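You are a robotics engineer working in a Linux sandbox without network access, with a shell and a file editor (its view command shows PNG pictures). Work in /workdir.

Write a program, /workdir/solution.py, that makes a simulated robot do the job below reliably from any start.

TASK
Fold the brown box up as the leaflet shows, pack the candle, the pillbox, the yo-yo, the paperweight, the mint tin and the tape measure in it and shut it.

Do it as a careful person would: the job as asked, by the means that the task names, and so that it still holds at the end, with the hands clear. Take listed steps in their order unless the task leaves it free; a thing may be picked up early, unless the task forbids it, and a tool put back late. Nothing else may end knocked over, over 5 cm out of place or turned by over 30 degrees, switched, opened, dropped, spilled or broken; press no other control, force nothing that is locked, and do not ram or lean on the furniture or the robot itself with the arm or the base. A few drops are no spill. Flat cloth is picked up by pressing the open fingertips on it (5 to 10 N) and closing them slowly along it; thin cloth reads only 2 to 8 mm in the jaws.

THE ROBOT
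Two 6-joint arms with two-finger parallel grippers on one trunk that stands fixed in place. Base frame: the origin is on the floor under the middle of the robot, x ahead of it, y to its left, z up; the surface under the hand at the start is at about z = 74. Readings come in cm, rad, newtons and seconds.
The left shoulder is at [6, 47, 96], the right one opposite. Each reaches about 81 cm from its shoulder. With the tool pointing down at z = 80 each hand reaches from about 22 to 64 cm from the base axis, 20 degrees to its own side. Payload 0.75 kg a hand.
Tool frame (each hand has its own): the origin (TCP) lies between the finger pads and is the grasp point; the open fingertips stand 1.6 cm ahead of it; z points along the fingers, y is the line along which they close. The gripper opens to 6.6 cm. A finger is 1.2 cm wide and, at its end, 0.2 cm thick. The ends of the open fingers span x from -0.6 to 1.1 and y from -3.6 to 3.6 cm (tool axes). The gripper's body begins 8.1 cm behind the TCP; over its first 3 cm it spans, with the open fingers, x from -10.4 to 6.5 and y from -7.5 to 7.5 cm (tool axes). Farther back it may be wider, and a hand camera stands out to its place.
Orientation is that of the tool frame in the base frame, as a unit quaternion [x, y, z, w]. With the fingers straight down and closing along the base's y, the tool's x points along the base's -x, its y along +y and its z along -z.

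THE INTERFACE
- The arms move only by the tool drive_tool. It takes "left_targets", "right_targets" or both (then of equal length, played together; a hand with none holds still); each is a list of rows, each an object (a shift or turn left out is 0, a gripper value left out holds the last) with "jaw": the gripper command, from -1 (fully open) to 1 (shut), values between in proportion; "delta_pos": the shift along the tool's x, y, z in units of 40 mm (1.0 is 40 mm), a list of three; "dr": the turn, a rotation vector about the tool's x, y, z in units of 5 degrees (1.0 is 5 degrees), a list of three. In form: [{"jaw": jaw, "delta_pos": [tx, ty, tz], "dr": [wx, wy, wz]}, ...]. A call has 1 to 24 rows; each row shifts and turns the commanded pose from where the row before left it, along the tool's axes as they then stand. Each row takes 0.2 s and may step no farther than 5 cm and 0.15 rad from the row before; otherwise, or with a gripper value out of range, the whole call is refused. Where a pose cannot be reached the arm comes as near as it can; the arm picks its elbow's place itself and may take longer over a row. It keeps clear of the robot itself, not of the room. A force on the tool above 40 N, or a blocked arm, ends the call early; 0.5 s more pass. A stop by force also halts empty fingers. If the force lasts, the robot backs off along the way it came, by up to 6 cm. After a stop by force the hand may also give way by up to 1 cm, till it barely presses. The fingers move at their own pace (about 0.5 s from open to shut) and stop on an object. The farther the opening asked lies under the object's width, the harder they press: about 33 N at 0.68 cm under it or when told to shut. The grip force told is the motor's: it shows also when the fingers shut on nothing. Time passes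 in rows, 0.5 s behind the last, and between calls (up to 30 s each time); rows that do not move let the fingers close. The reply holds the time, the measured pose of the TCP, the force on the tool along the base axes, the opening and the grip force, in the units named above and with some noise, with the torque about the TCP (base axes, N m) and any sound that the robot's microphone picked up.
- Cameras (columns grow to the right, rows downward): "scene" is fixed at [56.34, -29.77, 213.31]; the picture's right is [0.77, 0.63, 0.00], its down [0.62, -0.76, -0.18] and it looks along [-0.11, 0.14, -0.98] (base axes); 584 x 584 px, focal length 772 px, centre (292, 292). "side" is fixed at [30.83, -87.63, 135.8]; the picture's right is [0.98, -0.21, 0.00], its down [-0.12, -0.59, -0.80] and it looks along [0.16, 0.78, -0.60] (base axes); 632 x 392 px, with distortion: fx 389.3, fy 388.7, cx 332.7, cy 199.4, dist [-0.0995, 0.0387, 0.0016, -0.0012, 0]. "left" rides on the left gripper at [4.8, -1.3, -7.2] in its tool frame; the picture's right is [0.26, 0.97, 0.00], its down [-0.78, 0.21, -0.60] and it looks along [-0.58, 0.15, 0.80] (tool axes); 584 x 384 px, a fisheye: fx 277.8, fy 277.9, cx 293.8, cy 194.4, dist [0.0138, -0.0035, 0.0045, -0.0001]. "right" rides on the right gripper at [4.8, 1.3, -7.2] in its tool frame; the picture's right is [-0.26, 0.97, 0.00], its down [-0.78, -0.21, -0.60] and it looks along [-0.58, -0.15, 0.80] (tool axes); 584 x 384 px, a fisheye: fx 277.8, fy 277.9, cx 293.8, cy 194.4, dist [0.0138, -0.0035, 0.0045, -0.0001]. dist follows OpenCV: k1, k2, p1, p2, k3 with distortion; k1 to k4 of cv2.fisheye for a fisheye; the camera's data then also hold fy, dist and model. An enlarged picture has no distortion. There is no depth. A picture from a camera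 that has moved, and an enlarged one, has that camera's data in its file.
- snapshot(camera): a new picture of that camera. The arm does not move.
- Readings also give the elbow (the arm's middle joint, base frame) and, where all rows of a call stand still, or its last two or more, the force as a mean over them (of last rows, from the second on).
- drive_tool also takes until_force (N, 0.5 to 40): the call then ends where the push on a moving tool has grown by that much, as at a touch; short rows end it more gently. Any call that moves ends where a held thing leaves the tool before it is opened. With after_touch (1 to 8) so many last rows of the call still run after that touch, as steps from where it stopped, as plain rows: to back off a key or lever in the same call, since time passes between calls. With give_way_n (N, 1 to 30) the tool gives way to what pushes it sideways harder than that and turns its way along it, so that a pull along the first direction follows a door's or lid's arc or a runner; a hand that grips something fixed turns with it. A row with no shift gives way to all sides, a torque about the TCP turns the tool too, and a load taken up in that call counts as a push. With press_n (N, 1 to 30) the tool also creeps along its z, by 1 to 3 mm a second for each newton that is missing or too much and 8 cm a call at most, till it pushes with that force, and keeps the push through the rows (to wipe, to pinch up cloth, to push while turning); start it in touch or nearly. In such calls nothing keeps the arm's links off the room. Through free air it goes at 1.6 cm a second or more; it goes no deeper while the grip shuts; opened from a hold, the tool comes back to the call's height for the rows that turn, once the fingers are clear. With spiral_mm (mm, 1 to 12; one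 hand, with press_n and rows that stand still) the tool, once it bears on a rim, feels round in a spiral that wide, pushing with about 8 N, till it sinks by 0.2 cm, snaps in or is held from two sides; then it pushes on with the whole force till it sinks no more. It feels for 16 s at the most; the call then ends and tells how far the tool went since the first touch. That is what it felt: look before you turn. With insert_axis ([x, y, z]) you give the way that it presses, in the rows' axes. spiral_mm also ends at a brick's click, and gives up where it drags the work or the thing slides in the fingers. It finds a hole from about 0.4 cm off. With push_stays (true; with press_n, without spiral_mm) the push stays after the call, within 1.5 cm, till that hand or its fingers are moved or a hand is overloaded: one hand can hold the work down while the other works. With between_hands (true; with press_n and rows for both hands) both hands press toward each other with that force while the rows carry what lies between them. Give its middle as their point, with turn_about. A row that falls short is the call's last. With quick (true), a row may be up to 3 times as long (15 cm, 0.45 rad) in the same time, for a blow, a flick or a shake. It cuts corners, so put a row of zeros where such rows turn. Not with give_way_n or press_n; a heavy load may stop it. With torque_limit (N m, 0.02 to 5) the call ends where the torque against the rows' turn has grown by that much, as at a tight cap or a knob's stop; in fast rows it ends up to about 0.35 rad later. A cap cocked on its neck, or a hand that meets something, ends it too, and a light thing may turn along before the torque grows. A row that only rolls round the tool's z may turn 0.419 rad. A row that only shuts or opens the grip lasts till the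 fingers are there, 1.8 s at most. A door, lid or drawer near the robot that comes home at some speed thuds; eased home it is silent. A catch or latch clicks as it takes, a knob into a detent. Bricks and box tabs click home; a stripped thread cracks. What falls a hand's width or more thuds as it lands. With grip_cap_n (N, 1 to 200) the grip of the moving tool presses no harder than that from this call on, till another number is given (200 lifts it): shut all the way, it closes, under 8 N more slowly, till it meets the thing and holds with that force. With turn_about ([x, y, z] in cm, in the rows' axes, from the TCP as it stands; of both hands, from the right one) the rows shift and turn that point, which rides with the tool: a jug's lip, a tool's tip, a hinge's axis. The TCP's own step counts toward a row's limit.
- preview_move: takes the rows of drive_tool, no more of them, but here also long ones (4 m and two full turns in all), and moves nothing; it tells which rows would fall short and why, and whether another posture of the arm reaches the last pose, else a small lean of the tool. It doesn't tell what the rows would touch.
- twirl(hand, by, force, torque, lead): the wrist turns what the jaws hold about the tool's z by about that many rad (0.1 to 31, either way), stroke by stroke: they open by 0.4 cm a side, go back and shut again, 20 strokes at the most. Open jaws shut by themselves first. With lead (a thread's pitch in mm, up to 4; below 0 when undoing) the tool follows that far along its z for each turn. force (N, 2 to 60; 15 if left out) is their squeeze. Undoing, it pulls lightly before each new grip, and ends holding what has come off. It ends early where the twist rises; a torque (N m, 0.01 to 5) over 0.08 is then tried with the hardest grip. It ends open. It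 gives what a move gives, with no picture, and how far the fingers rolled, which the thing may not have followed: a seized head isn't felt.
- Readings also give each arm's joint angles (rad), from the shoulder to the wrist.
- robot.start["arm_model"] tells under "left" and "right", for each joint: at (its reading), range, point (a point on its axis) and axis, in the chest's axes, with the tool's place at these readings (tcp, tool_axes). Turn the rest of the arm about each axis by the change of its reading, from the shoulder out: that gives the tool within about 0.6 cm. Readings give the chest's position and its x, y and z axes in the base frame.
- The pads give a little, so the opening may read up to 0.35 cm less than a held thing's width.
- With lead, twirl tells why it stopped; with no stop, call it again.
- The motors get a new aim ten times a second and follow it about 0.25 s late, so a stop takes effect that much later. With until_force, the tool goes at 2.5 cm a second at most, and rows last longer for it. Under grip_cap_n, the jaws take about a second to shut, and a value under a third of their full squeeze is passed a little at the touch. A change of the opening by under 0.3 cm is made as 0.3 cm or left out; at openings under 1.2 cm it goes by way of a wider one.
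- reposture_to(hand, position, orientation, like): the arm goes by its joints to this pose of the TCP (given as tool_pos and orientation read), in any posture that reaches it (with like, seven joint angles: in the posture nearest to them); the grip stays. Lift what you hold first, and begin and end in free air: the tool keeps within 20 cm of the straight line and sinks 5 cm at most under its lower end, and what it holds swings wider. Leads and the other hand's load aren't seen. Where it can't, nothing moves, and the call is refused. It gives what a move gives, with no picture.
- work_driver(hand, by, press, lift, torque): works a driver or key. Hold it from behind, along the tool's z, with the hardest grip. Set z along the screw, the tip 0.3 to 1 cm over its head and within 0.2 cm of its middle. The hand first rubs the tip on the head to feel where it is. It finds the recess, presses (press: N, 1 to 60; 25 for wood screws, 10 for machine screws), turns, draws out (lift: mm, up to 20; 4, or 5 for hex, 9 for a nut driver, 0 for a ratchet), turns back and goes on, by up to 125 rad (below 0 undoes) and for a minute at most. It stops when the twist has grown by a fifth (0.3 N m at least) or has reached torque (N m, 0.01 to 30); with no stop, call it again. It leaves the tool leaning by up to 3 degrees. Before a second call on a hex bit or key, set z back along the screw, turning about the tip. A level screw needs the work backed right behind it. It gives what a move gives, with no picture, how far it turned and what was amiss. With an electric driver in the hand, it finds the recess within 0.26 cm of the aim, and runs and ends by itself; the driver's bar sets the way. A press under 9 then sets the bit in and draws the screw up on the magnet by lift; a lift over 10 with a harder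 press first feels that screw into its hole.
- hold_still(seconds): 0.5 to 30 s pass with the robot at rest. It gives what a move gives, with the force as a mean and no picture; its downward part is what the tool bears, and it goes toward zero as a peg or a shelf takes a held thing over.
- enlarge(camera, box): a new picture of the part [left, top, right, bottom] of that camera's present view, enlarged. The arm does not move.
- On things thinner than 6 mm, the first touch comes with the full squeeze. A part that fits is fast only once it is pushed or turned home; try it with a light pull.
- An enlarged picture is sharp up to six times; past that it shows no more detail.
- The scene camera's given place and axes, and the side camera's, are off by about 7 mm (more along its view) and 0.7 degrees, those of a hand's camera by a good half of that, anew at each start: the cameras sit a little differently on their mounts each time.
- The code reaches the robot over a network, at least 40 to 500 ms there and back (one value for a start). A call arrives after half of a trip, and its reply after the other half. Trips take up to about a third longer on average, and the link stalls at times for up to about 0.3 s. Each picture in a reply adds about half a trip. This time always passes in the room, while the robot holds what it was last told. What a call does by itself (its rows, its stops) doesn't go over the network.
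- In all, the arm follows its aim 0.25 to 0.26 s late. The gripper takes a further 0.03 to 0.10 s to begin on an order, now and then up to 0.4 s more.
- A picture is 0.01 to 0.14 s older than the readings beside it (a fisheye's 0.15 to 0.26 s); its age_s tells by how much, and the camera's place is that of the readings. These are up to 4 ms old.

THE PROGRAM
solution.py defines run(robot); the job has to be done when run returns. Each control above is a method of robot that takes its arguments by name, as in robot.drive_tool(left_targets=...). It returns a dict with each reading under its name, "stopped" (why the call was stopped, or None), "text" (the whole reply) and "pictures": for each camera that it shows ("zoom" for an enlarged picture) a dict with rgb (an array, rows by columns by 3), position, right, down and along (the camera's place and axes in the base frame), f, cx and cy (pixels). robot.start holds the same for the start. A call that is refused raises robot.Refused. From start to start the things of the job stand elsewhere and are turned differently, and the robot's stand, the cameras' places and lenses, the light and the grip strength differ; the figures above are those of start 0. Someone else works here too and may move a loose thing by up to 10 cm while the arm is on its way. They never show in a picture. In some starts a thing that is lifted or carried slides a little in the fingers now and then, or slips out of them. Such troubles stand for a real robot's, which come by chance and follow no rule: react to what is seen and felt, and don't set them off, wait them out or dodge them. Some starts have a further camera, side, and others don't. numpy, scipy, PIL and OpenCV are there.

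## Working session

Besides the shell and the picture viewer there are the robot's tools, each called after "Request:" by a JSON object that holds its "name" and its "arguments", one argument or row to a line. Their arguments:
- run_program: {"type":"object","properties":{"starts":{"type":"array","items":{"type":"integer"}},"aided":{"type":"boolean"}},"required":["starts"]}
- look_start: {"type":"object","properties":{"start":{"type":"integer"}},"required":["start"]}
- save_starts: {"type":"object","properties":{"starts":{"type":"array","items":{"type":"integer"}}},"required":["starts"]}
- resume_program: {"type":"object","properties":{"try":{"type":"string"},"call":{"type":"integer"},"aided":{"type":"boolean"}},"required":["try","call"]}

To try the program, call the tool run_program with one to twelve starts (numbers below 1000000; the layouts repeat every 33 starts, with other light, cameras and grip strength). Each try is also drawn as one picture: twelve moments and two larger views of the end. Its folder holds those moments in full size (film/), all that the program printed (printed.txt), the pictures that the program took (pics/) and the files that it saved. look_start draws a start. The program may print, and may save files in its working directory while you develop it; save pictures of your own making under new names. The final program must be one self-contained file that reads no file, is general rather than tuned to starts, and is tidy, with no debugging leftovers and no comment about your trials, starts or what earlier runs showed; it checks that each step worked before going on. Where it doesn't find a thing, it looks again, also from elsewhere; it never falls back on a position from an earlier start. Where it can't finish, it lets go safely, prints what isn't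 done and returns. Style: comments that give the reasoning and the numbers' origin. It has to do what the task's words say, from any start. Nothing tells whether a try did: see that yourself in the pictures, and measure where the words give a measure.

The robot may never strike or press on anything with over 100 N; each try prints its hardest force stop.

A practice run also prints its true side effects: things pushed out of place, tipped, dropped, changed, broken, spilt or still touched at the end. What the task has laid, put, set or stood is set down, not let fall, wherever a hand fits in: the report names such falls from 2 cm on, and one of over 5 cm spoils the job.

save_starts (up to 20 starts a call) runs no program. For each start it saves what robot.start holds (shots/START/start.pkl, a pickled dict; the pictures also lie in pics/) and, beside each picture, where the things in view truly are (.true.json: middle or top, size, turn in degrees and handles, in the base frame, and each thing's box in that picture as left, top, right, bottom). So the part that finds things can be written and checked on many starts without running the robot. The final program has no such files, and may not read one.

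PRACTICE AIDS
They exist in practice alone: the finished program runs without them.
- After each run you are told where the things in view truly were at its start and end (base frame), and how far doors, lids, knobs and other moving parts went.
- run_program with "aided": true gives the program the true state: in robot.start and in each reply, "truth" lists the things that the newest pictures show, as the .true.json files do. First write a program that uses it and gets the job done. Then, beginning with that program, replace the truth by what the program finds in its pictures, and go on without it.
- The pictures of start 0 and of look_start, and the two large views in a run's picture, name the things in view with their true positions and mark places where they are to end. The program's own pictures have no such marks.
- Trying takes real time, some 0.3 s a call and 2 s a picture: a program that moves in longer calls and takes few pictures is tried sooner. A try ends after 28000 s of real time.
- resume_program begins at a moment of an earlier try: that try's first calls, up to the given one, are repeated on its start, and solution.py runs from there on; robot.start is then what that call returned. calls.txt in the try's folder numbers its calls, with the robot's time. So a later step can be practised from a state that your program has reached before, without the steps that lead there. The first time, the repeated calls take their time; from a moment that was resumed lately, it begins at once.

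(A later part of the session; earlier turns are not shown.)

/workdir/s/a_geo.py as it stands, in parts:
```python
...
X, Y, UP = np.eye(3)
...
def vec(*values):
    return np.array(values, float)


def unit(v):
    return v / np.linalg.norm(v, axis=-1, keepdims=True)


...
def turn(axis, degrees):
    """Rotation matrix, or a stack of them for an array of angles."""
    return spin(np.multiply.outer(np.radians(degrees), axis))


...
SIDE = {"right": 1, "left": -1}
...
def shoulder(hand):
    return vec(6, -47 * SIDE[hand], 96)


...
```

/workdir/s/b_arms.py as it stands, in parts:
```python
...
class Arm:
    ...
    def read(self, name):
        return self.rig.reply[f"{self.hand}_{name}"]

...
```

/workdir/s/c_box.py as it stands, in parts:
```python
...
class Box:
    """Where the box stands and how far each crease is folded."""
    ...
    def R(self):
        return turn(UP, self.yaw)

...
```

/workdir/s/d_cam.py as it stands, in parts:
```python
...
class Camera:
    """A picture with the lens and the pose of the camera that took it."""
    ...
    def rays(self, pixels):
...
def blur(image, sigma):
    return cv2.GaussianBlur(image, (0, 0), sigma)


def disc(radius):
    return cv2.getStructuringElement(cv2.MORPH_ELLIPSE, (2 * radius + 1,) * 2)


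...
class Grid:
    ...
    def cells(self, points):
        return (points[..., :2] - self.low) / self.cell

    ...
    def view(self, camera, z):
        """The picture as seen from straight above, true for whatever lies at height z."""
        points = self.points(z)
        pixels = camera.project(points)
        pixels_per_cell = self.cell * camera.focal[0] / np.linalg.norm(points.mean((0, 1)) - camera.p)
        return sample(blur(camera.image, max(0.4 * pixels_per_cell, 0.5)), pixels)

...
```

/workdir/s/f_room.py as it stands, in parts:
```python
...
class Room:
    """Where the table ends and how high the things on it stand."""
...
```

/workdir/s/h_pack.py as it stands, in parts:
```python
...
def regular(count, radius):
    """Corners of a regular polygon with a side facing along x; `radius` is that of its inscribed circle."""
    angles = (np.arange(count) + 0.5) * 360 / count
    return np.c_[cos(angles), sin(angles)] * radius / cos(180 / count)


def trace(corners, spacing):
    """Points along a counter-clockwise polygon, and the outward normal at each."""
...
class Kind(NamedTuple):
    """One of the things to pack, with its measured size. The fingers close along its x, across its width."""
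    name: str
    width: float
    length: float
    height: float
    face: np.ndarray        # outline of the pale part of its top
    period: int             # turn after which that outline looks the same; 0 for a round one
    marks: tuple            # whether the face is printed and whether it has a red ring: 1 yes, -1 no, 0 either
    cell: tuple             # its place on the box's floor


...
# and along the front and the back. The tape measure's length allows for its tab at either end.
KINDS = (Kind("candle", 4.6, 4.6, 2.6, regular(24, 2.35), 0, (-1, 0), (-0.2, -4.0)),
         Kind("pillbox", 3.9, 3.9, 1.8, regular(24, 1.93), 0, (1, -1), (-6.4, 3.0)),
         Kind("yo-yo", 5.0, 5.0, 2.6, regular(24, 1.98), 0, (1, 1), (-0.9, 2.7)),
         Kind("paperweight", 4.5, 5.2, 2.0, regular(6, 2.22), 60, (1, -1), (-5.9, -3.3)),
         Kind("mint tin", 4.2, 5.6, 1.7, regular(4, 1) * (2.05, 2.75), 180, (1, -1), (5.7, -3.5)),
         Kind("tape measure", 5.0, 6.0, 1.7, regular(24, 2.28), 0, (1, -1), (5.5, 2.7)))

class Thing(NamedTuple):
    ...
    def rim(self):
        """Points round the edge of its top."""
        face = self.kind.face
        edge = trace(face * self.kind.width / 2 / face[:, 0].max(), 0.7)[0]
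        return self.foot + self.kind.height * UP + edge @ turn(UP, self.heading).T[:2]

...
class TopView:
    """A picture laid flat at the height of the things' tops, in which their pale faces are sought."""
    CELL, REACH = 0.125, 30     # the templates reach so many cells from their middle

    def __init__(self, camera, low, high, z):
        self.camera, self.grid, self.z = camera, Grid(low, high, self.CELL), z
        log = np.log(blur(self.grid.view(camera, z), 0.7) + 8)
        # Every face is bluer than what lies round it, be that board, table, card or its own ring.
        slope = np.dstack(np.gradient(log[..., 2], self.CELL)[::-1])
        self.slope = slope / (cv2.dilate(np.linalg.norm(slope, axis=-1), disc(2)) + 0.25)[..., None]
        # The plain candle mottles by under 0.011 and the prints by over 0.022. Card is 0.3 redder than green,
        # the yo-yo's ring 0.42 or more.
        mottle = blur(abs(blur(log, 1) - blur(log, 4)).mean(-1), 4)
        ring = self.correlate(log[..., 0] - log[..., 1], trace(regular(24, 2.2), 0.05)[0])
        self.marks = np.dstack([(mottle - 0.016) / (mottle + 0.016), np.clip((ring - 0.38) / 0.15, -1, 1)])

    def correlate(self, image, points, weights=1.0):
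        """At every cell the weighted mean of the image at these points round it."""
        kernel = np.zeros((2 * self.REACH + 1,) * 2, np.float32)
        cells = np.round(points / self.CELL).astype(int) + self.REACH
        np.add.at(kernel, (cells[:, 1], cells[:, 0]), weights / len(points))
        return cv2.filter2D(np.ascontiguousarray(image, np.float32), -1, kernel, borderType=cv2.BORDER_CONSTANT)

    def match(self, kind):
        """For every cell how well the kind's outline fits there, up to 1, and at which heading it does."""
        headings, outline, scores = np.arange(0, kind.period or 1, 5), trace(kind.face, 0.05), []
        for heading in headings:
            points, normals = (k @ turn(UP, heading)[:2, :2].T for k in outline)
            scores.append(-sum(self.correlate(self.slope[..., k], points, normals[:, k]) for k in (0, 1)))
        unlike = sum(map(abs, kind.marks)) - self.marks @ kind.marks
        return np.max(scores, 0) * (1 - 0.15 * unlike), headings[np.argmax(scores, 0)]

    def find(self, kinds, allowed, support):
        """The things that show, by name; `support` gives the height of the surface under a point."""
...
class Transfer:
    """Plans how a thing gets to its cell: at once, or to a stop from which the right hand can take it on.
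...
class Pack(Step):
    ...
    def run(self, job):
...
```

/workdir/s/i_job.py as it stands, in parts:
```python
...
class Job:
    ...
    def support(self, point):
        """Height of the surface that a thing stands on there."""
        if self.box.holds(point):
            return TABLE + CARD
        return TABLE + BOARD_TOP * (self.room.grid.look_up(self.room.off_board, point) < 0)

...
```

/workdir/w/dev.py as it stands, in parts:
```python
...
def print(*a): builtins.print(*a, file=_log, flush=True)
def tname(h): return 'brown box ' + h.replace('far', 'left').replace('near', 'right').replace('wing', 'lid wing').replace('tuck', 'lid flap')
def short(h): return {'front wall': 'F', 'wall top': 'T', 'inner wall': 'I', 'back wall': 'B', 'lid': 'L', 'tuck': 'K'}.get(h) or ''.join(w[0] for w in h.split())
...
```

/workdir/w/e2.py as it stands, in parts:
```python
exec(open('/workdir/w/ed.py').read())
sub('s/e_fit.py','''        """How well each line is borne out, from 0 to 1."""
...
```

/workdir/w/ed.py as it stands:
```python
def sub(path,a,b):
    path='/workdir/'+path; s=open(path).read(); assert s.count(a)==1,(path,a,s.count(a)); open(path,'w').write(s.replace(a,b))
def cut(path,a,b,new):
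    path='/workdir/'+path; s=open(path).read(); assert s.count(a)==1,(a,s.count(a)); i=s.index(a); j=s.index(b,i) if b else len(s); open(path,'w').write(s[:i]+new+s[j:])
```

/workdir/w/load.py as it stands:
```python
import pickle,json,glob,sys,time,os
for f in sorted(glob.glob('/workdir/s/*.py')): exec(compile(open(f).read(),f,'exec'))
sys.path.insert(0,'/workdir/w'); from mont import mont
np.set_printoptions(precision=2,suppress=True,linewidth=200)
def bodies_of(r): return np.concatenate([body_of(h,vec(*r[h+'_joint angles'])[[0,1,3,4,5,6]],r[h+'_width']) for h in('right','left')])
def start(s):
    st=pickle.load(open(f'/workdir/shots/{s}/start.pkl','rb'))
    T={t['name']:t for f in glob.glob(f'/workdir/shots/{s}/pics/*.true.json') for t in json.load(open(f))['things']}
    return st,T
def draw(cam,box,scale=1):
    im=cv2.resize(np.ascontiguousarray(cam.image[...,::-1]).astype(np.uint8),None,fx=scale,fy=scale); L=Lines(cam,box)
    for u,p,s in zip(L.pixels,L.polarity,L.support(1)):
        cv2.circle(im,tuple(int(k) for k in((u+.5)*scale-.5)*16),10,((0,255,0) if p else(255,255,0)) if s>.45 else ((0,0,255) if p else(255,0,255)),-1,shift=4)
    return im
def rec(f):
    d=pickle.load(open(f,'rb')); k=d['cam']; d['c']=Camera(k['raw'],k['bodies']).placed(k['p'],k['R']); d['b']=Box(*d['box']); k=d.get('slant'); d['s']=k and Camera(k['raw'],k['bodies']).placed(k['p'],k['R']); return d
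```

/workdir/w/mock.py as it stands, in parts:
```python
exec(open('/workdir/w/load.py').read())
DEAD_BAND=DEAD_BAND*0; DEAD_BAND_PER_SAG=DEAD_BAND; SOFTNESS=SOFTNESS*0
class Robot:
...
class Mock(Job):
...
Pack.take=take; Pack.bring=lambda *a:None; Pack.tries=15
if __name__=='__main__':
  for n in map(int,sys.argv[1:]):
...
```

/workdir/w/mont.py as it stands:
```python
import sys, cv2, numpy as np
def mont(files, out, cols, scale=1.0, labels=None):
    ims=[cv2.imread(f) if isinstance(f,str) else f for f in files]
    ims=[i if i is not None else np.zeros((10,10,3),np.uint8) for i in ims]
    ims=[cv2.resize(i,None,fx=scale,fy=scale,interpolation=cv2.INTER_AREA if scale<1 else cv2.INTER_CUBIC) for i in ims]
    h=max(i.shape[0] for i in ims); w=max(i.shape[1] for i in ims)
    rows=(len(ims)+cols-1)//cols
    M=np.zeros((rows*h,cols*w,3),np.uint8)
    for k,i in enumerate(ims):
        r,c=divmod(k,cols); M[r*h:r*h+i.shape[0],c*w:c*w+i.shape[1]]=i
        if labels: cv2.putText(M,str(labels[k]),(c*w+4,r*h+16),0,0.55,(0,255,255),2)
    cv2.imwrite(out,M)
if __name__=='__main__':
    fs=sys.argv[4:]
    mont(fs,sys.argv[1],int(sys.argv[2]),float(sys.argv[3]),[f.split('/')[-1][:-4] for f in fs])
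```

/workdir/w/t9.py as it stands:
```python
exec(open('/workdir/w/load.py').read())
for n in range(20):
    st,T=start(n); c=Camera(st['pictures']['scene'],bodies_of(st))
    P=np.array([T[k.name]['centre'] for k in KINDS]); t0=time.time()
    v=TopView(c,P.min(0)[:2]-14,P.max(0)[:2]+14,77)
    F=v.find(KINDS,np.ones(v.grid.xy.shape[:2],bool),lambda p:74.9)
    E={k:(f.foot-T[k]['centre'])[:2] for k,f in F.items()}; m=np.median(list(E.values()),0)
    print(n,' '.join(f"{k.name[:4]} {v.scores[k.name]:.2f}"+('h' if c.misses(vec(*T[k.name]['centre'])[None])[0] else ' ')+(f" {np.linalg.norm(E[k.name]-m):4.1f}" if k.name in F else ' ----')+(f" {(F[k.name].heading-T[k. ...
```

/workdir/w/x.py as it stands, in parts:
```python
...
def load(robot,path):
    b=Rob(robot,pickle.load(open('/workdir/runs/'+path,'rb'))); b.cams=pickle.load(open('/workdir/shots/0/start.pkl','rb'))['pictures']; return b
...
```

```bash
cd /workdir; d=runs/068_start0; awk '$1>=604 && $1<=613 || $1>=619 && $1<=632|| $1>=662 && $1<=682' $d/trace.txt | cut -c1-130; grep -v "^ *$" $d/printed.txt | tail -5; cat > w/t10.py <<'E'
exec(open('/workdir/w/load.py').read())
ims=[]
for f in sorted(glob.glob(sys.argv[1]+'/d*_hand.pkl')):
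    d=rec(f); name,foot,h=d['thing']; k=[k for k in KINDS if k.name==name][0]
    v=TopView(d['c'],foot[:2]-7,foot[:2]+7,foot[2]+k.height); near=np.linalg.norm(v.grid.xy-foot[:2],axis=-1)<1.2
    s=v.find([k],near,lambda p:foot[2]).get(name); im=cv2.resize(np.clip(v.grid.view(d['c'],v.z),0,255).astype(np.uint8)[...,::-1],None,fx=1.6,fy=1.6)
    cv2.putText(im,f'{v.scores[name]:.2f}',(3,16),0,.55,(0,255,255),2); ims.append(im[:176,:176])
    if s:
        for q in s.rim(): cv2.circle(im,tuple(int(x) for x in (v.grid.cells(q)+.5)*1.6),1,(0,255,0),-1)
while len(ims)%6: ims.append(ims[0]*0)
cv2.imwrite('w/m.png',np.vstack([np.hstack(ims[i:i+6]) for i in range(0,len(ims),6)]))
E
python3 w/t10.py $d
```

```text
604 1038 l 19 Q [ 0.59 31.55  6.13] e [-0.04 -0.12  0.12] F [ 2. -2.  5.] p0 w6.6/6.59 f0.0 way [ 1  1  1 -1 -1  1] t [-0. -0.  0.
606 1039 l 2  [ 0.35 31.7   4.23] e [-0.06 -0.12  0.09] F [ 2. -2.  4.] p0 w6.6/6.59 f0.1 way [ 1  1  1 -1 -1  1] t [-0. -0.  0.]
607 1040 l 1  [ 0.35 31.7   4.23] e [ 0.05  0.02 -0.05] F [ 2. -2.  4.] p0 w6.6/6.59 f0.1 way [-1  1  1 -1 -1 -1] t [ 0.   0.1 -0.
608 1041 l 3  [ 0.35 31.7   2.63] e [0.09 0.04 0.  ] F [ 1. -2.  5.] p0 w6.6/6.59 f0.0 way [-1  1  1 -1 -1  1] t [ 0.   0.1 -0.1]
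609 1042 l 3  [ 0.35 31.7   1.33] e [ 0.06  0.16 -0.09] F [ 3. -2.  5.] p0 w6.6/6.59 f0.1 way [-1  1  1 -1 -1  1] t [ 0.   0.1 -0.
610 1044 l 2  [ 0.35 31.7   1.33] e [ 0.06  0.2  -0.13] F [ 0. -1.  7.] p0 w0.0/4.48 f16.3 way [-1  1  1 -1 -1  1] t [ 0.   0.1 -0
611 1047 l 4  [ 0.35 31.7   6.59] e [ 0.01 -0.02 -0.03] F [-1.  1. -0.] p0 w0.0/2.15 f0.0 way [-1 -1 -1  1  1 -1] t [0. 0. 0.]
612 1048 l 2  [ 0.36 31.68  6.56] e [-0.03  0.02  0.01] F [ 4. -4. -3.] p0 w3.6/3.66 f0.1 way [-1 -1  0  1  1 -1] t [0. 0. 0.]
613 1049 l 4  [ 0.37 31.41 16.54] e [-0.11  0.08 -0.26] F [ 0.  0. -6.] p0 w3.6/3.66 f0.0 way [ 1 -1 -1  1  1 -1] t [0. 0. 0.]
620 1061 l 2  [ 0.34 31.58  4.23] e [-0.02  0.09 -0.23] F [-1.  1.  3.] p0 w6.6/6.55 f0.1 way [ 1  1  1 -1 -1  1] t [0. 0. 0.]
621 1062 l 1  [ 0.34 31.58  4.23] e [-0.08  0.1  -0.1 ] F [ 0.  1. -8.] p0 w6.6/6.55 f0.0 way [ 1 -1 -1 -1  1  1] t [ 0.  -0.1  0.
622 1063 l 1  [ 0.34 31.58  4.23] e [-0.07  0.06 -0.04] F [-0.  1. -8.] p0 w6.6/6.55 f0.0 way [ 1 -1 -1  0  1  1] t [ 0.1 -0.1  0.
623 1064 l 3  [ 0.34 31.58  2.63] e [ 0.02 -0.03  0.09] F [ 2. -2.  4.] p0 w6.6/6.55 f0.2 way [ 1  1  1 -1 -1  1] t [ 0.1 -0.1  0.
624 1065 l 3  [ 0.34 31.58  1.33] e [-0.04 -0.12  0.06] F [ 2. -2.  5.] p0 w6.6/6.55 f0.0 way [ 1  1  1 -1 -1  1] t [ 0.1 -0.1  0.
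625 1067 l 2  [ 0.34 31.58  1.33] e [-0.08  0.01 -0.09] F [ 0. -1.  1.] p0 w0.0/4.48 f16.1 way [ 1  1  1 -1 -1  1] t [ 0.1 -0.1  0
626 1068 l 4  [ 0.34 31.58  6.59] e [-0.09 -0.03 -0.04] F [-1.  0. -8.] p0 w0.0/4.48 f15.8 way [ 1 -1 -1  1  1 -1] t [ 0.1 -0.1  0
627 1071 l 10  [-2.86 13.82  6.59] e [-0.11  0.14 -0.09] F [-7. 14. -0.] p0 w0.0/4.48 f15.6 way [ 1  1 -1  1  1  1] t [ 0.1 -0.1  
628 1072 l 2  [-2.86 13.82  3.73] e [-0.06  0.02 -0.07] F [ 3. -4.  4.] p0 w0.0/4.48 f15.9 way [ 1  1  1  0 -1  1] t [ 0.1 -0.1  0
629 1074 l 4  [-2.86 13.82  1.33] e [-0.03  0.12 -0.14] F [-3.  4.  4.] p0 w0.0/4.48 f16.1 way [ 1  1  1 -1 -1  1] t [ 0.1 -0.1  0
630 1075 l 3  [-2.86 13.82  0.33] e [-0.06  0.21  0.12] F [-6. 10.  9.] p0 w0.0/4.48 f16.4 way [ 1  1  1 -1 -1  1] t [ 0.1 -0.1  0
631 1076 l 2  [-2.86 13.82  0.33] e [-0.08  0.17 -0.14] F [-0.  2.  4.] p0 w5.4/5.37 f0.1 way [ 1  1  1 -1 -1  1] t [ 0.1 -0.1  0.
632 1078 l 5  [-2.86 13.82  5.43] e [-0.05  0.08 -0.13] F [ 0.  0. -7.] p0 w5.4/5.37 f0.1 way [ 1 -1 -1  1  1 -1] t [ 0.1 -0.1  0.
662 1132 r 20 Q [ 14.33 -10.86  18.05] e [ 0.02  0.17 -0.22] F [-13.  -6.  -1.] p0 w5.9/5.88 f0.1 way [ 1  1 -1 -1 -1  1] t [-0.  
663 1136 r 20 Q [-0.13 23.31 14.57] e [-0.04  0.12 -0.32] F [15. 28. -0.] p0 w5.9/5.88 f0.0 way [ 1 -1  1  1 -1 -1] t [-0.   0.   
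664 1138 r 4 Q [-0.13 23.31  6.31] e [-0.12  0.07 -0.27] F [ 0. -1.  3.] p0 w5.9/5.88 f0.0 way [ 1  1  1  1 -1 -1] t [-0.   0.   0
666 1139 r 2  [ 0.12 23.28  3.61] e [ 0.09 -0.12 -0.26] F [-10. -18.   4.] p0 w5.9/5.88 f0.1 way [-1  1  0  1 -1 -1] t [-0.   0.  
667 1140 r 1  [ 0.12 23.28  3.61] e [ 0.17  0.06 -0.02] F [-4. -7. -4.] p0 w5.9/5.88 f0.1 way [ 1  0 -1 -1  1  1] t [-0.1  0.1  0.
668 1140 r 1  [ 0.12 23.28  3.61] e [ 0.   -0.03 -0.12] F [15. 25. -6.] p0 w5.9/5.88 f0.0 way [ 1 -1  1  0 -1  1] t [-0.3  0.   0.
669 1141 r 2  [ 0.12 23.28  2.01] e [-0.02  0.03  0.06] F [0. 1. 4.] p0 w5.9/5.88 f0.1 way [ 1  1  1  1 -1 -1] t [-0.3  0.   0.3]
670 1142 r 2  [ 0.12 23.28  1.51] e [-0.14 -0.06 -0.18] F [-10. -18.   4.] p0 w5.9/5.88 f0.2 way [ 1  1  1  1 -1 -1] t [-0.3  0.  
671 1145 r 2  [ 0.12 23.28  1.51] e [-0.08 -0.02 -0.18] F [-1. -4.  4.] p0 w0.0/3.77 f12.7 way [ 1  1  1  1 -1 -1] t [-0.3  0.   0
672 1146 r 4  [ 0.12 23.28  6.83] e [-0.08 -0.   -0.12] F [ 2.  3. -8.] p0 w0.0/3.77 f12.7 way [ 1 -1 -1 -1  1  1] t [-0.3  0.   0
673 1150 r 17  [-6.88  2.7   6.83] e [-0.19  0.12 -0.06] F [ 9. 13. -7.] p0 w0.0/3.77 f13.0 way [-1 -1  1 -1  1 -1] t [-0.3  0.   
675 1151 r 2  [-6.88  2.7   4.21] e [-0.12  0.14 -0.02] F [1. 1. 4.] p0 w0.0/3.77 f12.6 way [-1  1  1  1 -1 -1] t [-0.3  0.   0.3]
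676 1152 r 1  [-6.88  2.7   4.21] e [-0.13 -0.03 -0.13] F [ 6.  8. -0.] p0 w0.0/3.77 f12.7 way [-1  0  1  0  0 -1] t [-0.2 -0.1  0
677 1153 r 1  [-6.88  2.7   4.21] e [-0.01 -0.03 -0.  ] F [-7. -8.  0.] p0 w0.0/3.77 f12.6 way [-1  1 -1  0  1  0] t [-0.1 -0.   0
678 1154 r 4  [-6.88  2.7   1.81] e [ 0.08 -0.02  0.16] F [0. 2. 4.] p0 w0.0/3.77 f13.1 way [-1  1  1  1 -1 -1] t [-0.1 -0.   0.4]
679 1156 r 3  [-6.88  2.7   0.81] e [-0.11 -0.19  0.05] F [-6. -9.  4.] p0 w0.0/3.77 f13.1 way [-1  1  0  1 -1 -1] t [-0.1 -0.   0
680 1157 r 2  [-6.88  2.7   0.81] e [ 0.08 -0.05 -0.03] F [-0. -0.  2.] p0 w4.7/4.66 f0.1 way [-1  1  0  1 -1 -1] t [-0.1 -0.   0.
681 1158 r 5  [-6.88  2.7   5.91] e [ 0.1  -0.    0.23] F [ 2.  3. -7.] p0 w4.7/4.66 f0.1 way [-1 -1 -1 -1  1  1] t [-0.1 -0.   0.
682 1163 r 20 Q [  3.27 -21.59  18.35] e [ 0.05 -0.1  -0.13] F [13.  3. -1.] p0 w6.6/6.59 f0.1 way [-1 -1  1  1 -1  1] t [-0.  -0.
```

View /workdir/w/m.png

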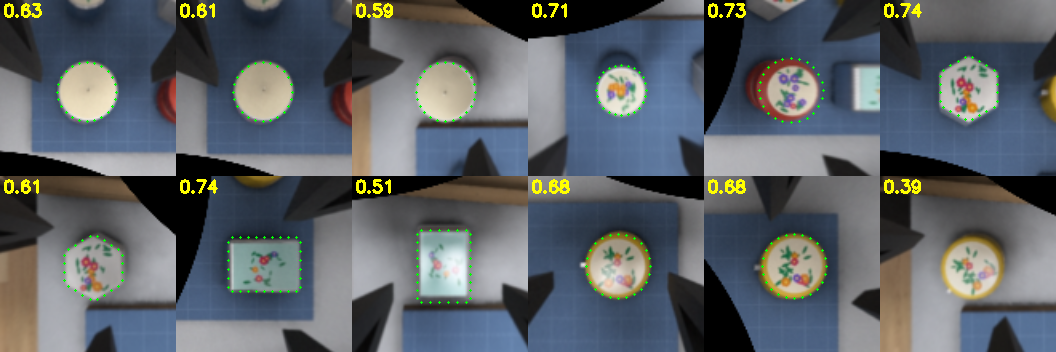

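```bash
cd /workdir; cat > w/t11.py <<'E'
exec(open('/workdir/w/load.py').read())
class V2(TopView):
    def __init__(self,camera,low,high,z):
        super().__init__(camera,low,high,z)
        log=np.log(blur(self.grid.view(camera,z),0.7)+8); dy,dx=np.gradient(log,self.CELL,axis=(0,1))
        t=((dx+1j*dy)**2).mean(-1); m=np.sqrt(abs(t)).astype(np.float32)
        self.t=t/(m+1e-6)/(cv2.dilate(m,disc(RAD))+FLOOR)
    def match(self,kind):
        headings,outline,scores=np.arange(0,kind.period or 1,5),trace(kind.face,0.05),[]
        for heading in headings:
            points,normals=(k@turn(UP,heading)[:2,:2].T for k in outline); n=(normals@(1,1j))**2
            a=-sum(self.correlate(self.slope[...,k],points,normals[:,k]) for k in (0,1))
            b=self.correlate(self.t.real,points,n.real)+self.correlate(self.t.imag,points,n.imag)
            scores.append(a*(1-W)+b*W)
        unlike=sum(map(abs,kind.marks))-self.marks@kind.marks
        return np.max(scores,0)*(1-0.15*unlike),headings[np.argmax(scores,0)]
H=[rec(f) for f in sorted(glob.glob('runs/068*/d*_hand.pkl'))]; S=[rec(f) for f in sorted(glob.glob('runs/068*/d*_things.pkl'))][2::2]
for W,RAD,FLOOR in((0,2,.25),(.5,2,.25),(.7,2,.2),(1,2,.2),(1,1,.15),(.7,1,.15)):
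    o=[];off=[]
    for d in H:
        name,foot,h=d['thing']; k=[k for k in KINDS if k.name==name][0]; v=V2(d['c'],foot[:2]-7,foot[:2]+7,foot[2]+k.height); r=np.linalg.norm(v.grid.xy-foot[:2],axis=-1); s=v.match(k)[0]
        c=np.unravel_index((s*(r<1.2)).argmax(),s.shape); o.append(s[c]); off.append(s[np.linalg.norm(v.grid.xy-v.grid.xy[c],axis=-1)>.7].max())
    print(W,RAD,FLOOR,'hand',np.array(o),'false',max(off).round(2))
    tr=[];fa=[];oth=[]
    for d in S:
        v=V2(d['c'],(22,-24),(62,32),76.6); R={k.name:np.linalg.norm(v.grid.xy-d['truth'][k.name]['centre'][:2],axis=-1) for k in KINDS}; far=np.min(list(R.values()),0)>1.2
        M=[v.match(k)[0] for k in KINDS]; tr.append([m[R[k.name]<1].max() for m,k in zip(M,KINDS)]); fa.append([m[far].max() for m in M]); oth.append([m[(R[k.name]>1)&~far].max()-t for m,k,t in zip(M,KINDS,tr[-1])])
    print('    scene true',np.min(tr,0),'false',np.max(fa,0),'other',np.max(oth,0))
E
python3 w/t11.py
```

```text
0 2 0.25 hand [0.63 0.61 0.59 0.71 0.73 0.74 0.61 0.74 0.51 0.68 0.68 0.39] false 0.41
    scene true [0.68 0.76 0.79 0.7  0.45 0.69] false [0.27 0.36 0.21 0.34 0.37 0.35] other [-0.15 -0.27 -0.28 -0.18 -0.12 -0.07]
0.5 2 0.25 hand [0.65 0.64 0.6  0.75 0.72 0.73 0.61 0.72 0.5  0.66 0.64 0.48] false 0.42
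    scene true [0.68 0.77 0.78 0.7  0.46 0.63] false [0.23 0.32 0.18 0.26 0.35 0.26] other [-0.15 -0.29 -0.29 -0.21 -0.16 -0.04]
0.7 2 0.2 hand [0.67 0.66 0.62 0.77 0.72 0.74 0.63 0.73 0.51 0.66 0.64 0.55] false 0.41
    scene true [0.69 0.79 0.78 0.71 0.47 0.61] false [0.21 0.32 0.19 0.25 0.34 0.23] other [-0.14 -0.29 -0.29 -0.22 -0.17 -0.03]
1 2 0.2 hand [0.68 0.69 0.63 0.8  0.74 0.75 0.64 0.72 0.5  0.67 0.68 0.67] false 0.46
    scene true [0.69 0.8  0.77 0.71 0.48 0.6 ] false [0.3  0.35 0.24 0.32 0.4  0.36] other [-0.11 -0.29 -0.3  -0.22 -0.15 -0.03]
1 1 0.15 hand [0.71 0.71 0.69 0.83 0.77 0.77 0.72 0.75 0.54 0.73 0.74 0.76] false 0.5
    scene true [0.73 0.82 0.8  0.74 0.57 0.7 ] false [0.33 0.43 0.29 0.36 0.43 0.41] other [-0.05 -0.3  -0.3  -0.17 -0.21 -0.09]
0.7 1 0.15 hand [0.68 0.68 0.66 0.79 0.75 0.76 0.69 0.75 0.53 0.71 0.72 0.62] false 0.39
    scene true [0.71 0.8  0.79 0.73 0.5  0.69] false [0.23 0.34 0.2  0.27 0.36 0.26] other [-0.1  -0.29 -0.29 -0.18 -0.2  -0.08]
```

```bash
cd /workdir; sed -n '1,/^H=/p' w/t11.py > w/q.py; cat >> w/q.py <<'E'
RAD,FLOOR=1,.15
S=[rec(f) for f in sorted(glob.glob('runs/068*/d*_things.pkl'))]
for W in (.75,1):
  for k in KINDS:
    V=[(V2(d['c'],d['thing'][1][:2]-6,d['thing'][1][:2]+6,d['thing'][1][2]+k.height)) for d in H if d['thing'][0]==k.name]
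    P={tuple(np.round(d['truth'][k.name]['centre'])):d for d in S}
    V+=[V2(d['c'],vec(*p[:2])-6,vec(*p[:2])+6,d['truth'][k.name]['centre'][2]+k.height/2) for p,d in P.items()]
    for n in (0,2,6,13):
        st,T=start(n); p=vec(*T[k.name]['centre']); V.append(V2(Camera(st['pictures']['scene'],bodies_of(st)),p[:2]-6,p[:2]+6,p[2]+k.height/2))
    if k.period==180: F={(a,b):regular(4,1)*(a,b) for a in(1.85,1.92,2.0,2.07) for b in(2.55,2.62,2.7,2.77)}
    else: F={round(r,2):regular(len(k.face),r) for r in k.face[:,0].max()+np.arange(-.2,.26,.05)}
    R={key:np.array([v.match(k._replace(face=f))[0][30:-30,30:-30].max() for v in V]) for key,f in F.items()}
    for key in sorted(R,key=lambda q:-R[q].mean()-R[q].min())[:2]: print(W,k.name,key,R[key])
E
python3 w/q.py
```

```text
0.75 candle 2.35 [0.69 0.69 0.66 0.74 0.71 0.73 0.72 0.72 0.68 0.68]
0.75 candle 2.4 [0.64 0.63 0.66 0.72 0.69 0.72 0.75 0.72 0.74 0.75]
0.75 pillbox 1.93 [0.8  0.81 0.84 0.77 0.75 0.75 0.8 ]
0.75 pillbox 1.88 [0.8  0.82 0.81 0.72 0.69 0.7  0.72]
0.75 yo-yo 1.98 [0.75 0.77 0.84 0.79 0.7  0.68 0.76]
0.75 yo-yo 2.03 [0.73 0.7  0.79 0.77 0.71 0.68 0.78]
0.75 paperweight 2.22 [0.76 0.69 0.72 0.79 0.81 0.77 0.7  0.68 0.69]
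0.75 paperweight 2.27 [0.82 0.66 0.69 0.74 0.81 0.79 0.76 0.74 0.76]
0.75 mint tin (1.92, 2.7) [0.69 0.65 0.69 0.63 0.73 0.66 0.74 0.68 0.7 ]
0.75 mint tin (1.92, 2.62) [0.6  0.72 0.75 0.75 0.78 0.7  0.73 0.64 0.66]
0.75 tape measure 2.28 [0.71 0.72 0.64 0.7  0.75 0.7  0.67 0.63 0.69]
0.75 tape measure 2.23 [0.79 0.79 0.64 0.69 0.75 0.68 0.63 0.61 0.66]
1 candle 2.35 [0.71 0.71 0.69 0.75 0.73 0.73 0.73 0.74 0.7  0.69]
1 candle 2.4 [0.66 0.66 0.68 0.73 0.7  0.72 0.77 0.74 0.76 0.76]
1 pillbox 1.93 [0.83 0.83 0.85 0.78 0.76 0.76 0.8 ]
1 pillbox 1.98 [0.75 0.69 0.74 0.78 0.81 0.79 0.86]
1 yo-yo 1.98 [0.77 0.78 0.85 0.8  0.71 0.69 0.77]
1 yo-yo 2.03 [0.76 0.71 0.79 0.78 0.72 0.69 0.78]
1 paperweight 2.27 [0.84 0.68 0.7  0.75 0.81 0.79 0.77 0.74 0.76]
1 paperweight 2.22 [0.77 0.72 0.73 0.8  0.81 0.78 0.71 0.68 0.69]
1 mint tin (1.92, 2.7) [0.72 0.66 0.71 0.64 0.73 0.67 0.75 0.68 0.71]
1 mint tin (1.92, 2.62) [0.61 0.73 0.75 0.76 0.78 0.7  0.73 0.65 0.66]
1 tape measure 2.48 [0.76 0.79 0.76 0.71 0.74 0.73 0.78 0.74 0.8 ]
1 tape measure 2.43 [0.74 0.78 0.73 0.7  0.74 0.71 0.74 0.73 0.75]
```

```bash
cd /workdir; cat > w/q.py <<'E'
exec(open('/workdir/w/ed.py').read())
f='s/h_pack.py'
cut(f,"        # Every face is bluer","        # The plain candle","""        # Edges as complex numbers of twice their direction, so that it is all one which side is the lighter,
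        # and of size 1 on their crests unless they are fainter than 0.15 a cm.
        dy, dx = np.gradient(log, self.CELL, axis=(0, 1))
        edges = ((dx + 1j * dy) ** 2).mean(-1)
        strength = np.sqrt(abs(edges)).astype(np.float32)
        self.edges = edges / (strength + 1e-6) / (cv2.dilate(strength, disc(1)) + 0.15)
""")
sub(f,"""            scores.append(-sum(self.correlate(self.slope[..., k], points, normals[:, k]) for k in (0, 1)))
""","""            wanted = (normals @ (1, 1j)) ** 2
            scores.append(sum(self.correlate(part(self.edges), points, part(wanted)) for part in (np.real, np.imag)))
""")
sub(f,"* (2.05, 2.75)","* (1.93, 2.66)"); sub(f,"regular(24, 2.28)","regular(24, 2.46)"); sub(f,"regular(6, 2.22)","regular(6, 2.25)");sub(f,"regular(24, 2.35)","regular(24, 2.36)"); sub(f,"regular(24, 1.93)","regular(24, 1.94)")
sub(f,"> 0.42:","> 0.5:       # the things score 0.65 or more, stray edges up to 0.45")
sub(f,"# outline of the pale part of its top","# the clearest outline on its top")
sub(f,"in which their pale faces are sought","in which their outlines are sought")
sub('w/t11.py',"((0,2,.25),(.5,2,.25),(.7,2,.2),(1,2,.2),(1,1,.15),(.7,1,.15))","((1,1,.15),)")
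sub('w/t11.py',"H=[rec","V2=TopView\nH=[rec")
E
python3 w/q.py; python3 w/t11.py; python3 w/t9.py | awk '{print substr($0,1,140)}' | grep -e "----" -e " [1-9][0-9]*\.[0-9] .* .* " -e "0\.5[0-9]"; cat > w/q.py <<'E'
import sys; sys.argv=['x']
src=open('/workdir/w/mock.py').read().replace("if __name__=='__main__':","if 0:"); exec(src)
_p=Transfer.plan
def plan(self):
    m=_p(self)
    if not m:
        print(self.kind.width,self.thing.foot,self.headings,'\n',self.picks['left'].round(1)); raise SystemExit if self.kind.width>5 else Exception
    return m
def plan(self):
    m=_p(self)
    if not m:
        print(self.kind.width,self.thing.foot,self.headings,'\n',self.picks['left'].round(1)); 
        if self.kind.width>5: raise SystemExit
    return m
Transfer.plan=plan
st,T=start(12); r=Robot(st); j=Mock(r); j.T=T; r.cmd={a.hand:a.sent[:2] for a in j.rig.arms}; j.log=[]; j.run()
E
python3 w/q.py
```

```text
1 1 0.15 hand [0.7  0.7  0.69 0.81 0.77 0.81 0.72 0.61 0.72 0.75 0.75 0.76] false 0.5
    scene true [0.73 0.78 0.8  0.74 0.74 0.7 ] false [0.34 0.43 0.29 0.37 0.48 0.43] other [-0.06 -0.25 -0.3  -0.18 -0.29 -0.15]
1 cand 0.74   0.1 pill 0.81   0.2 yo-y 0.82h  0.0 pape 0.79   0.1 -30 mint 0.46h ---- tape 0.76   0.3 0.8
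15 cand 0.29h ---- pill 0.79   0.0 yo-y 0.77   0.0 pape 0.77   0.1 -29 mint 0.76   0.0   1 tape 0.74   0.2 0.8
18 cand 0.26h ---- pill 0.84   0.0 yo-y 0.79h  0.1 pape 0.79   0.0  28 mint 0.74   0.1  -2 tape 0.79   0.2 0.8
19 cand 0.71   0.1 pill 0.79   0.1 yo-y 0.80   0.1 pape 0.77   0.0 -27 mint 0.70h  0.0   3 tape 0.41h ---- 0.8
4.2 [60.8 15.6 74.9] [-81.  99.] 
 [[-17.6 -16.4 -15.2 -13.9 -12.5 -11.2  -9.7  -8.3  -6.9  -5.4  -4.2  -4.2  -3.1  -3.   -3.   -3.4  -3.4  -3.4  -3.4  -3.   -4.4]
 [ -3.   -3.   -3.4  -3.4  -3.   -3.   -3.   -3.   -4.9  -3.4  -4.4  -5.8  -7.3  -8.7 -10.1 -11.5 -12.9 -14.2 -15.5 -16.7 -17.9]]
5.6 [60.8 15.6 74.9] [  9. 189.] 
 [[ -6.2  -6.2  -6.2  -5.8  -5.8  -5.4  -5.   -4.2  -3.8  -3.4  -4.3  -5.5  -6.7  -7.9  -9.1 -10.3 -11.4 -12.6 -13.7 -14.8 -15.8]
 [-15.5 -14.5 -13.4 -12.3 -11.1  -9.9  -8.8  -7.6  -6.4  -5.2  -4.   -2.9  -9.   -9.8 -10.2 -11.  -11.  -11.4 -11.4 -11.4 -11.4]]
```

```bash
cd /workdir; cat > w/t12.py <<'E'
exec(open('/workdir/w/load.py').read())
ims=[]
for n in map(int,sys.argv[1:]):
    st,T=start(n); c=Camera(st['pictures']['scene'],bodies_of(st)); t=T['brown box']; b=Box((*t['centre'][:2],74),t['yaw']%360-180); room=Room([c],b); g=room.grid
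    im=np.clip(g.view(c,74),0,255).astype(np.uint8); im=cv2.resize(im,None,fx=1.5,fy=1.5)
    for lev,col in((.5,(0,255,255)),(4.2,(255,0,0)),(9,(255,0,255))):
        cs=cv2.findContours(cv2.resize((room.height>lev).astype(np.uint8),None,fx=1.5,fy=1.5),cv2.RETR_LIST,cv2.CHAIN_APPROX_NONE)[0]; cv2.drawContours(im,cs,-1,col,1)
    for h in SIDE: cv2.circle(im,tuple(int(k) for k in g.cells(shoulder(h))*1.5),int(60/.4*1.5),(0,255,0),1)
    e=(abs(room.support(g.xy))<.25); im[cv2.resize(e.astype(np.uint8),None,fx=1.5,fy=1.5)>0]=(255,255,0)
    im=np.ascontiguousarray(im.transpose(1,0,2)[::-1,::-1,::-1]); cv2.putText(im,str(n),(3,20),0,.7,(0,255,255),2); ims.append(im)
while len(ims)%2: ims.append(ims[0]*0)
cv2.imwrite('w/m.png',np.vstack([np.hstack(ims[i:i+2]) for i in range(0,len(ims),2)]))
E
python3 w/t12.py 12 3 11 18 15 2
```

```text
(no output)
```

View /workdir/w/m.png

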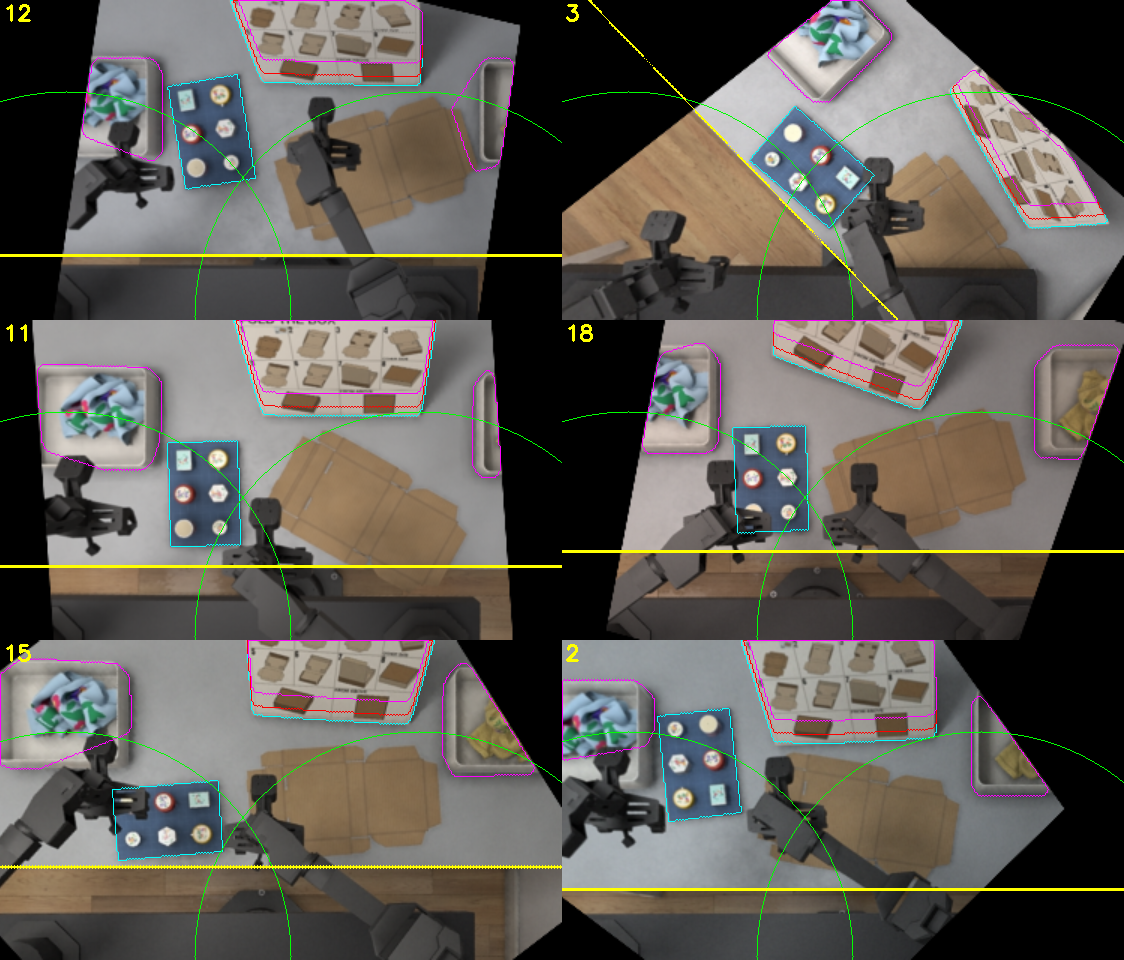

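```bash
cd /workdir; ls shots/*/pics/*side.png | tr '\n' ' '; python3 w/mont.py w/m.png 2 1 shots/12/pics/*scene.png shots/0/pics/*scene.png $(ls shots/12/pics/*side.png shots/0/pics/*side.png 2>/dev/null) shots/12/pics/*left.png
```

```text
shots/0/pics/000_side.png shots/1/pics/000_side.png shots/10/pics/000_side.png shots/11/pics/000_side.png shots/12/pics/000_side.png shots/13/pics/000_side.png shots/14/pics/000_side.png shots/15/pics/000_side.png shots/16/pics/000_side.png shots/17/pics/000_side.png shots/18/pics/000_side.png shots/19/pics/000_side.png shots/2/pics/000_side.png shots/3/pics/000_side.png shots/4/pics/000_side.png shots/5/pics/000_side.png shots/6/pics/000_side.png shots/7/pics/000_side.png shots/8/pics/000_side.png shots/9/pics/000_side.png 
```

View /workdir/w/m.png

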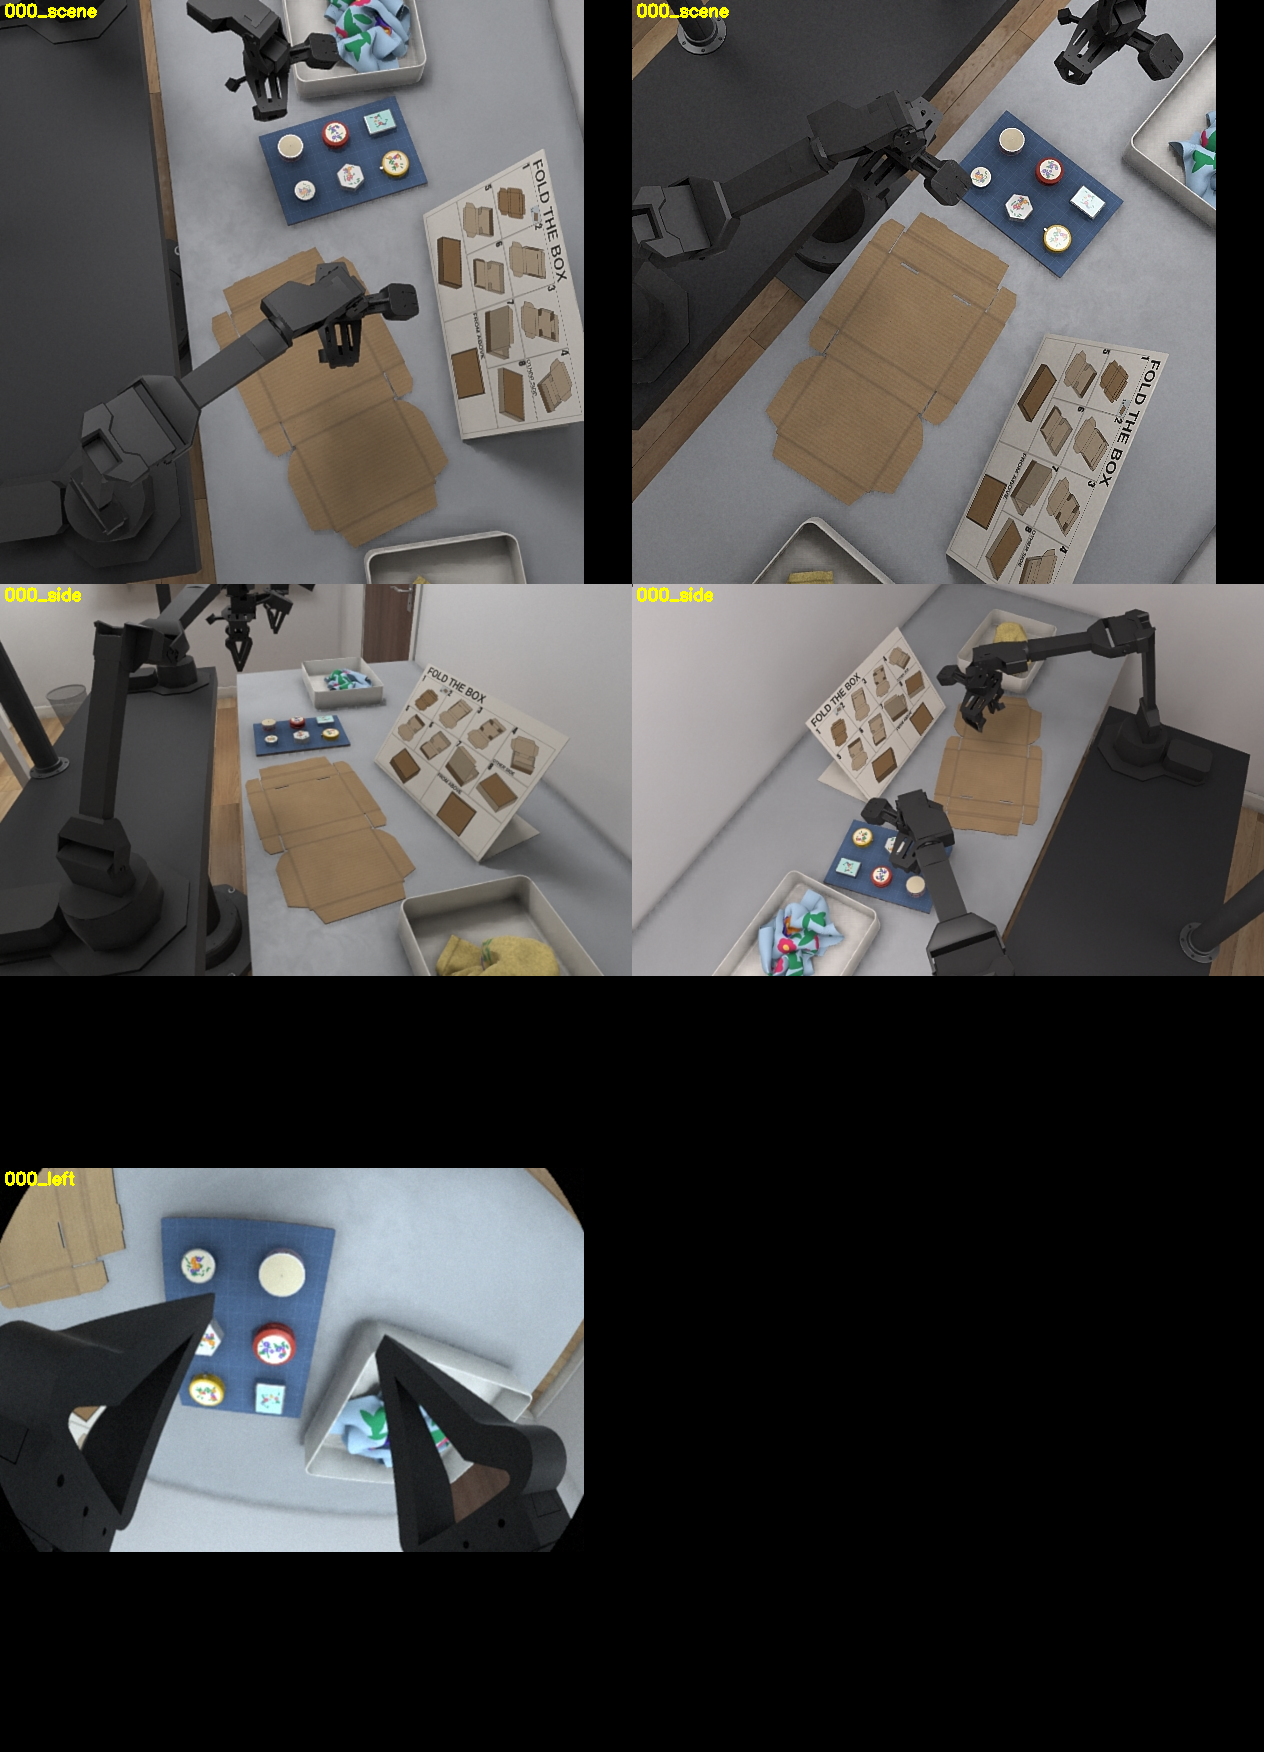

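```bash
cd /workdir; cat > w/q.py <<'E'
exec(open('/workdir/w/load.py').read())
def tri(n,a,b):
    st,T=start(n); c=Camera(st['pictures']['scene'],bodies_of(st)); s=st['pictures']['side']
    K=np.array([[s['f'],0,s['cx']],[0,s['fy'],s['cy']],[0,0,1]]); u=cv2.undistortPoints(vec(*b)[None,None],K,vec(*s['dist']))[0,0]
    r2=unit(u[0]*vec(*s['right'])+u[1]*vec(*s['down'])+vec(*s['along'])); r1=c.rays(vec(*a)); p2=vec(*s['position'])
    t=np.linalg.lstsq(np.c_[r1,-r2],p2-c.p,rcond=None)[0]; print(c.p+r1*t[0],p2+r2*t[1])
tri(12,(422,72),(163,287)); tri(12,(297,90),(250,330)); tri(12,(380,121),(216,283)); tri(0,(814-632,518),(403,900-584)); tri(0,(1124-632,150),(312,677-584)); tri(12,(367,552),(327,72)); tri(12,(518,535),(355,10))
E
python3 w/q.py
```

```text
[72.83 22.68 76.72] [72.59 22.59 76.61]
[48.24 22.61 76.32] [47.22 22.3  76.08]
[63.54 15.01 73.83] [62.53 14.68 73.48]
[ 51.08 -51.71  82.1 ] [ 50.38 -51.37  82.07]
[52.74 28.21 89.2 ] [48.7  29.03 89.7 ]
[ 46.43 -62.02  90.  ] [ 64.07 -53.55  90.45]
[ 64.48 -60.62 109.69] [ 59.22 -61.97 108.44]
```

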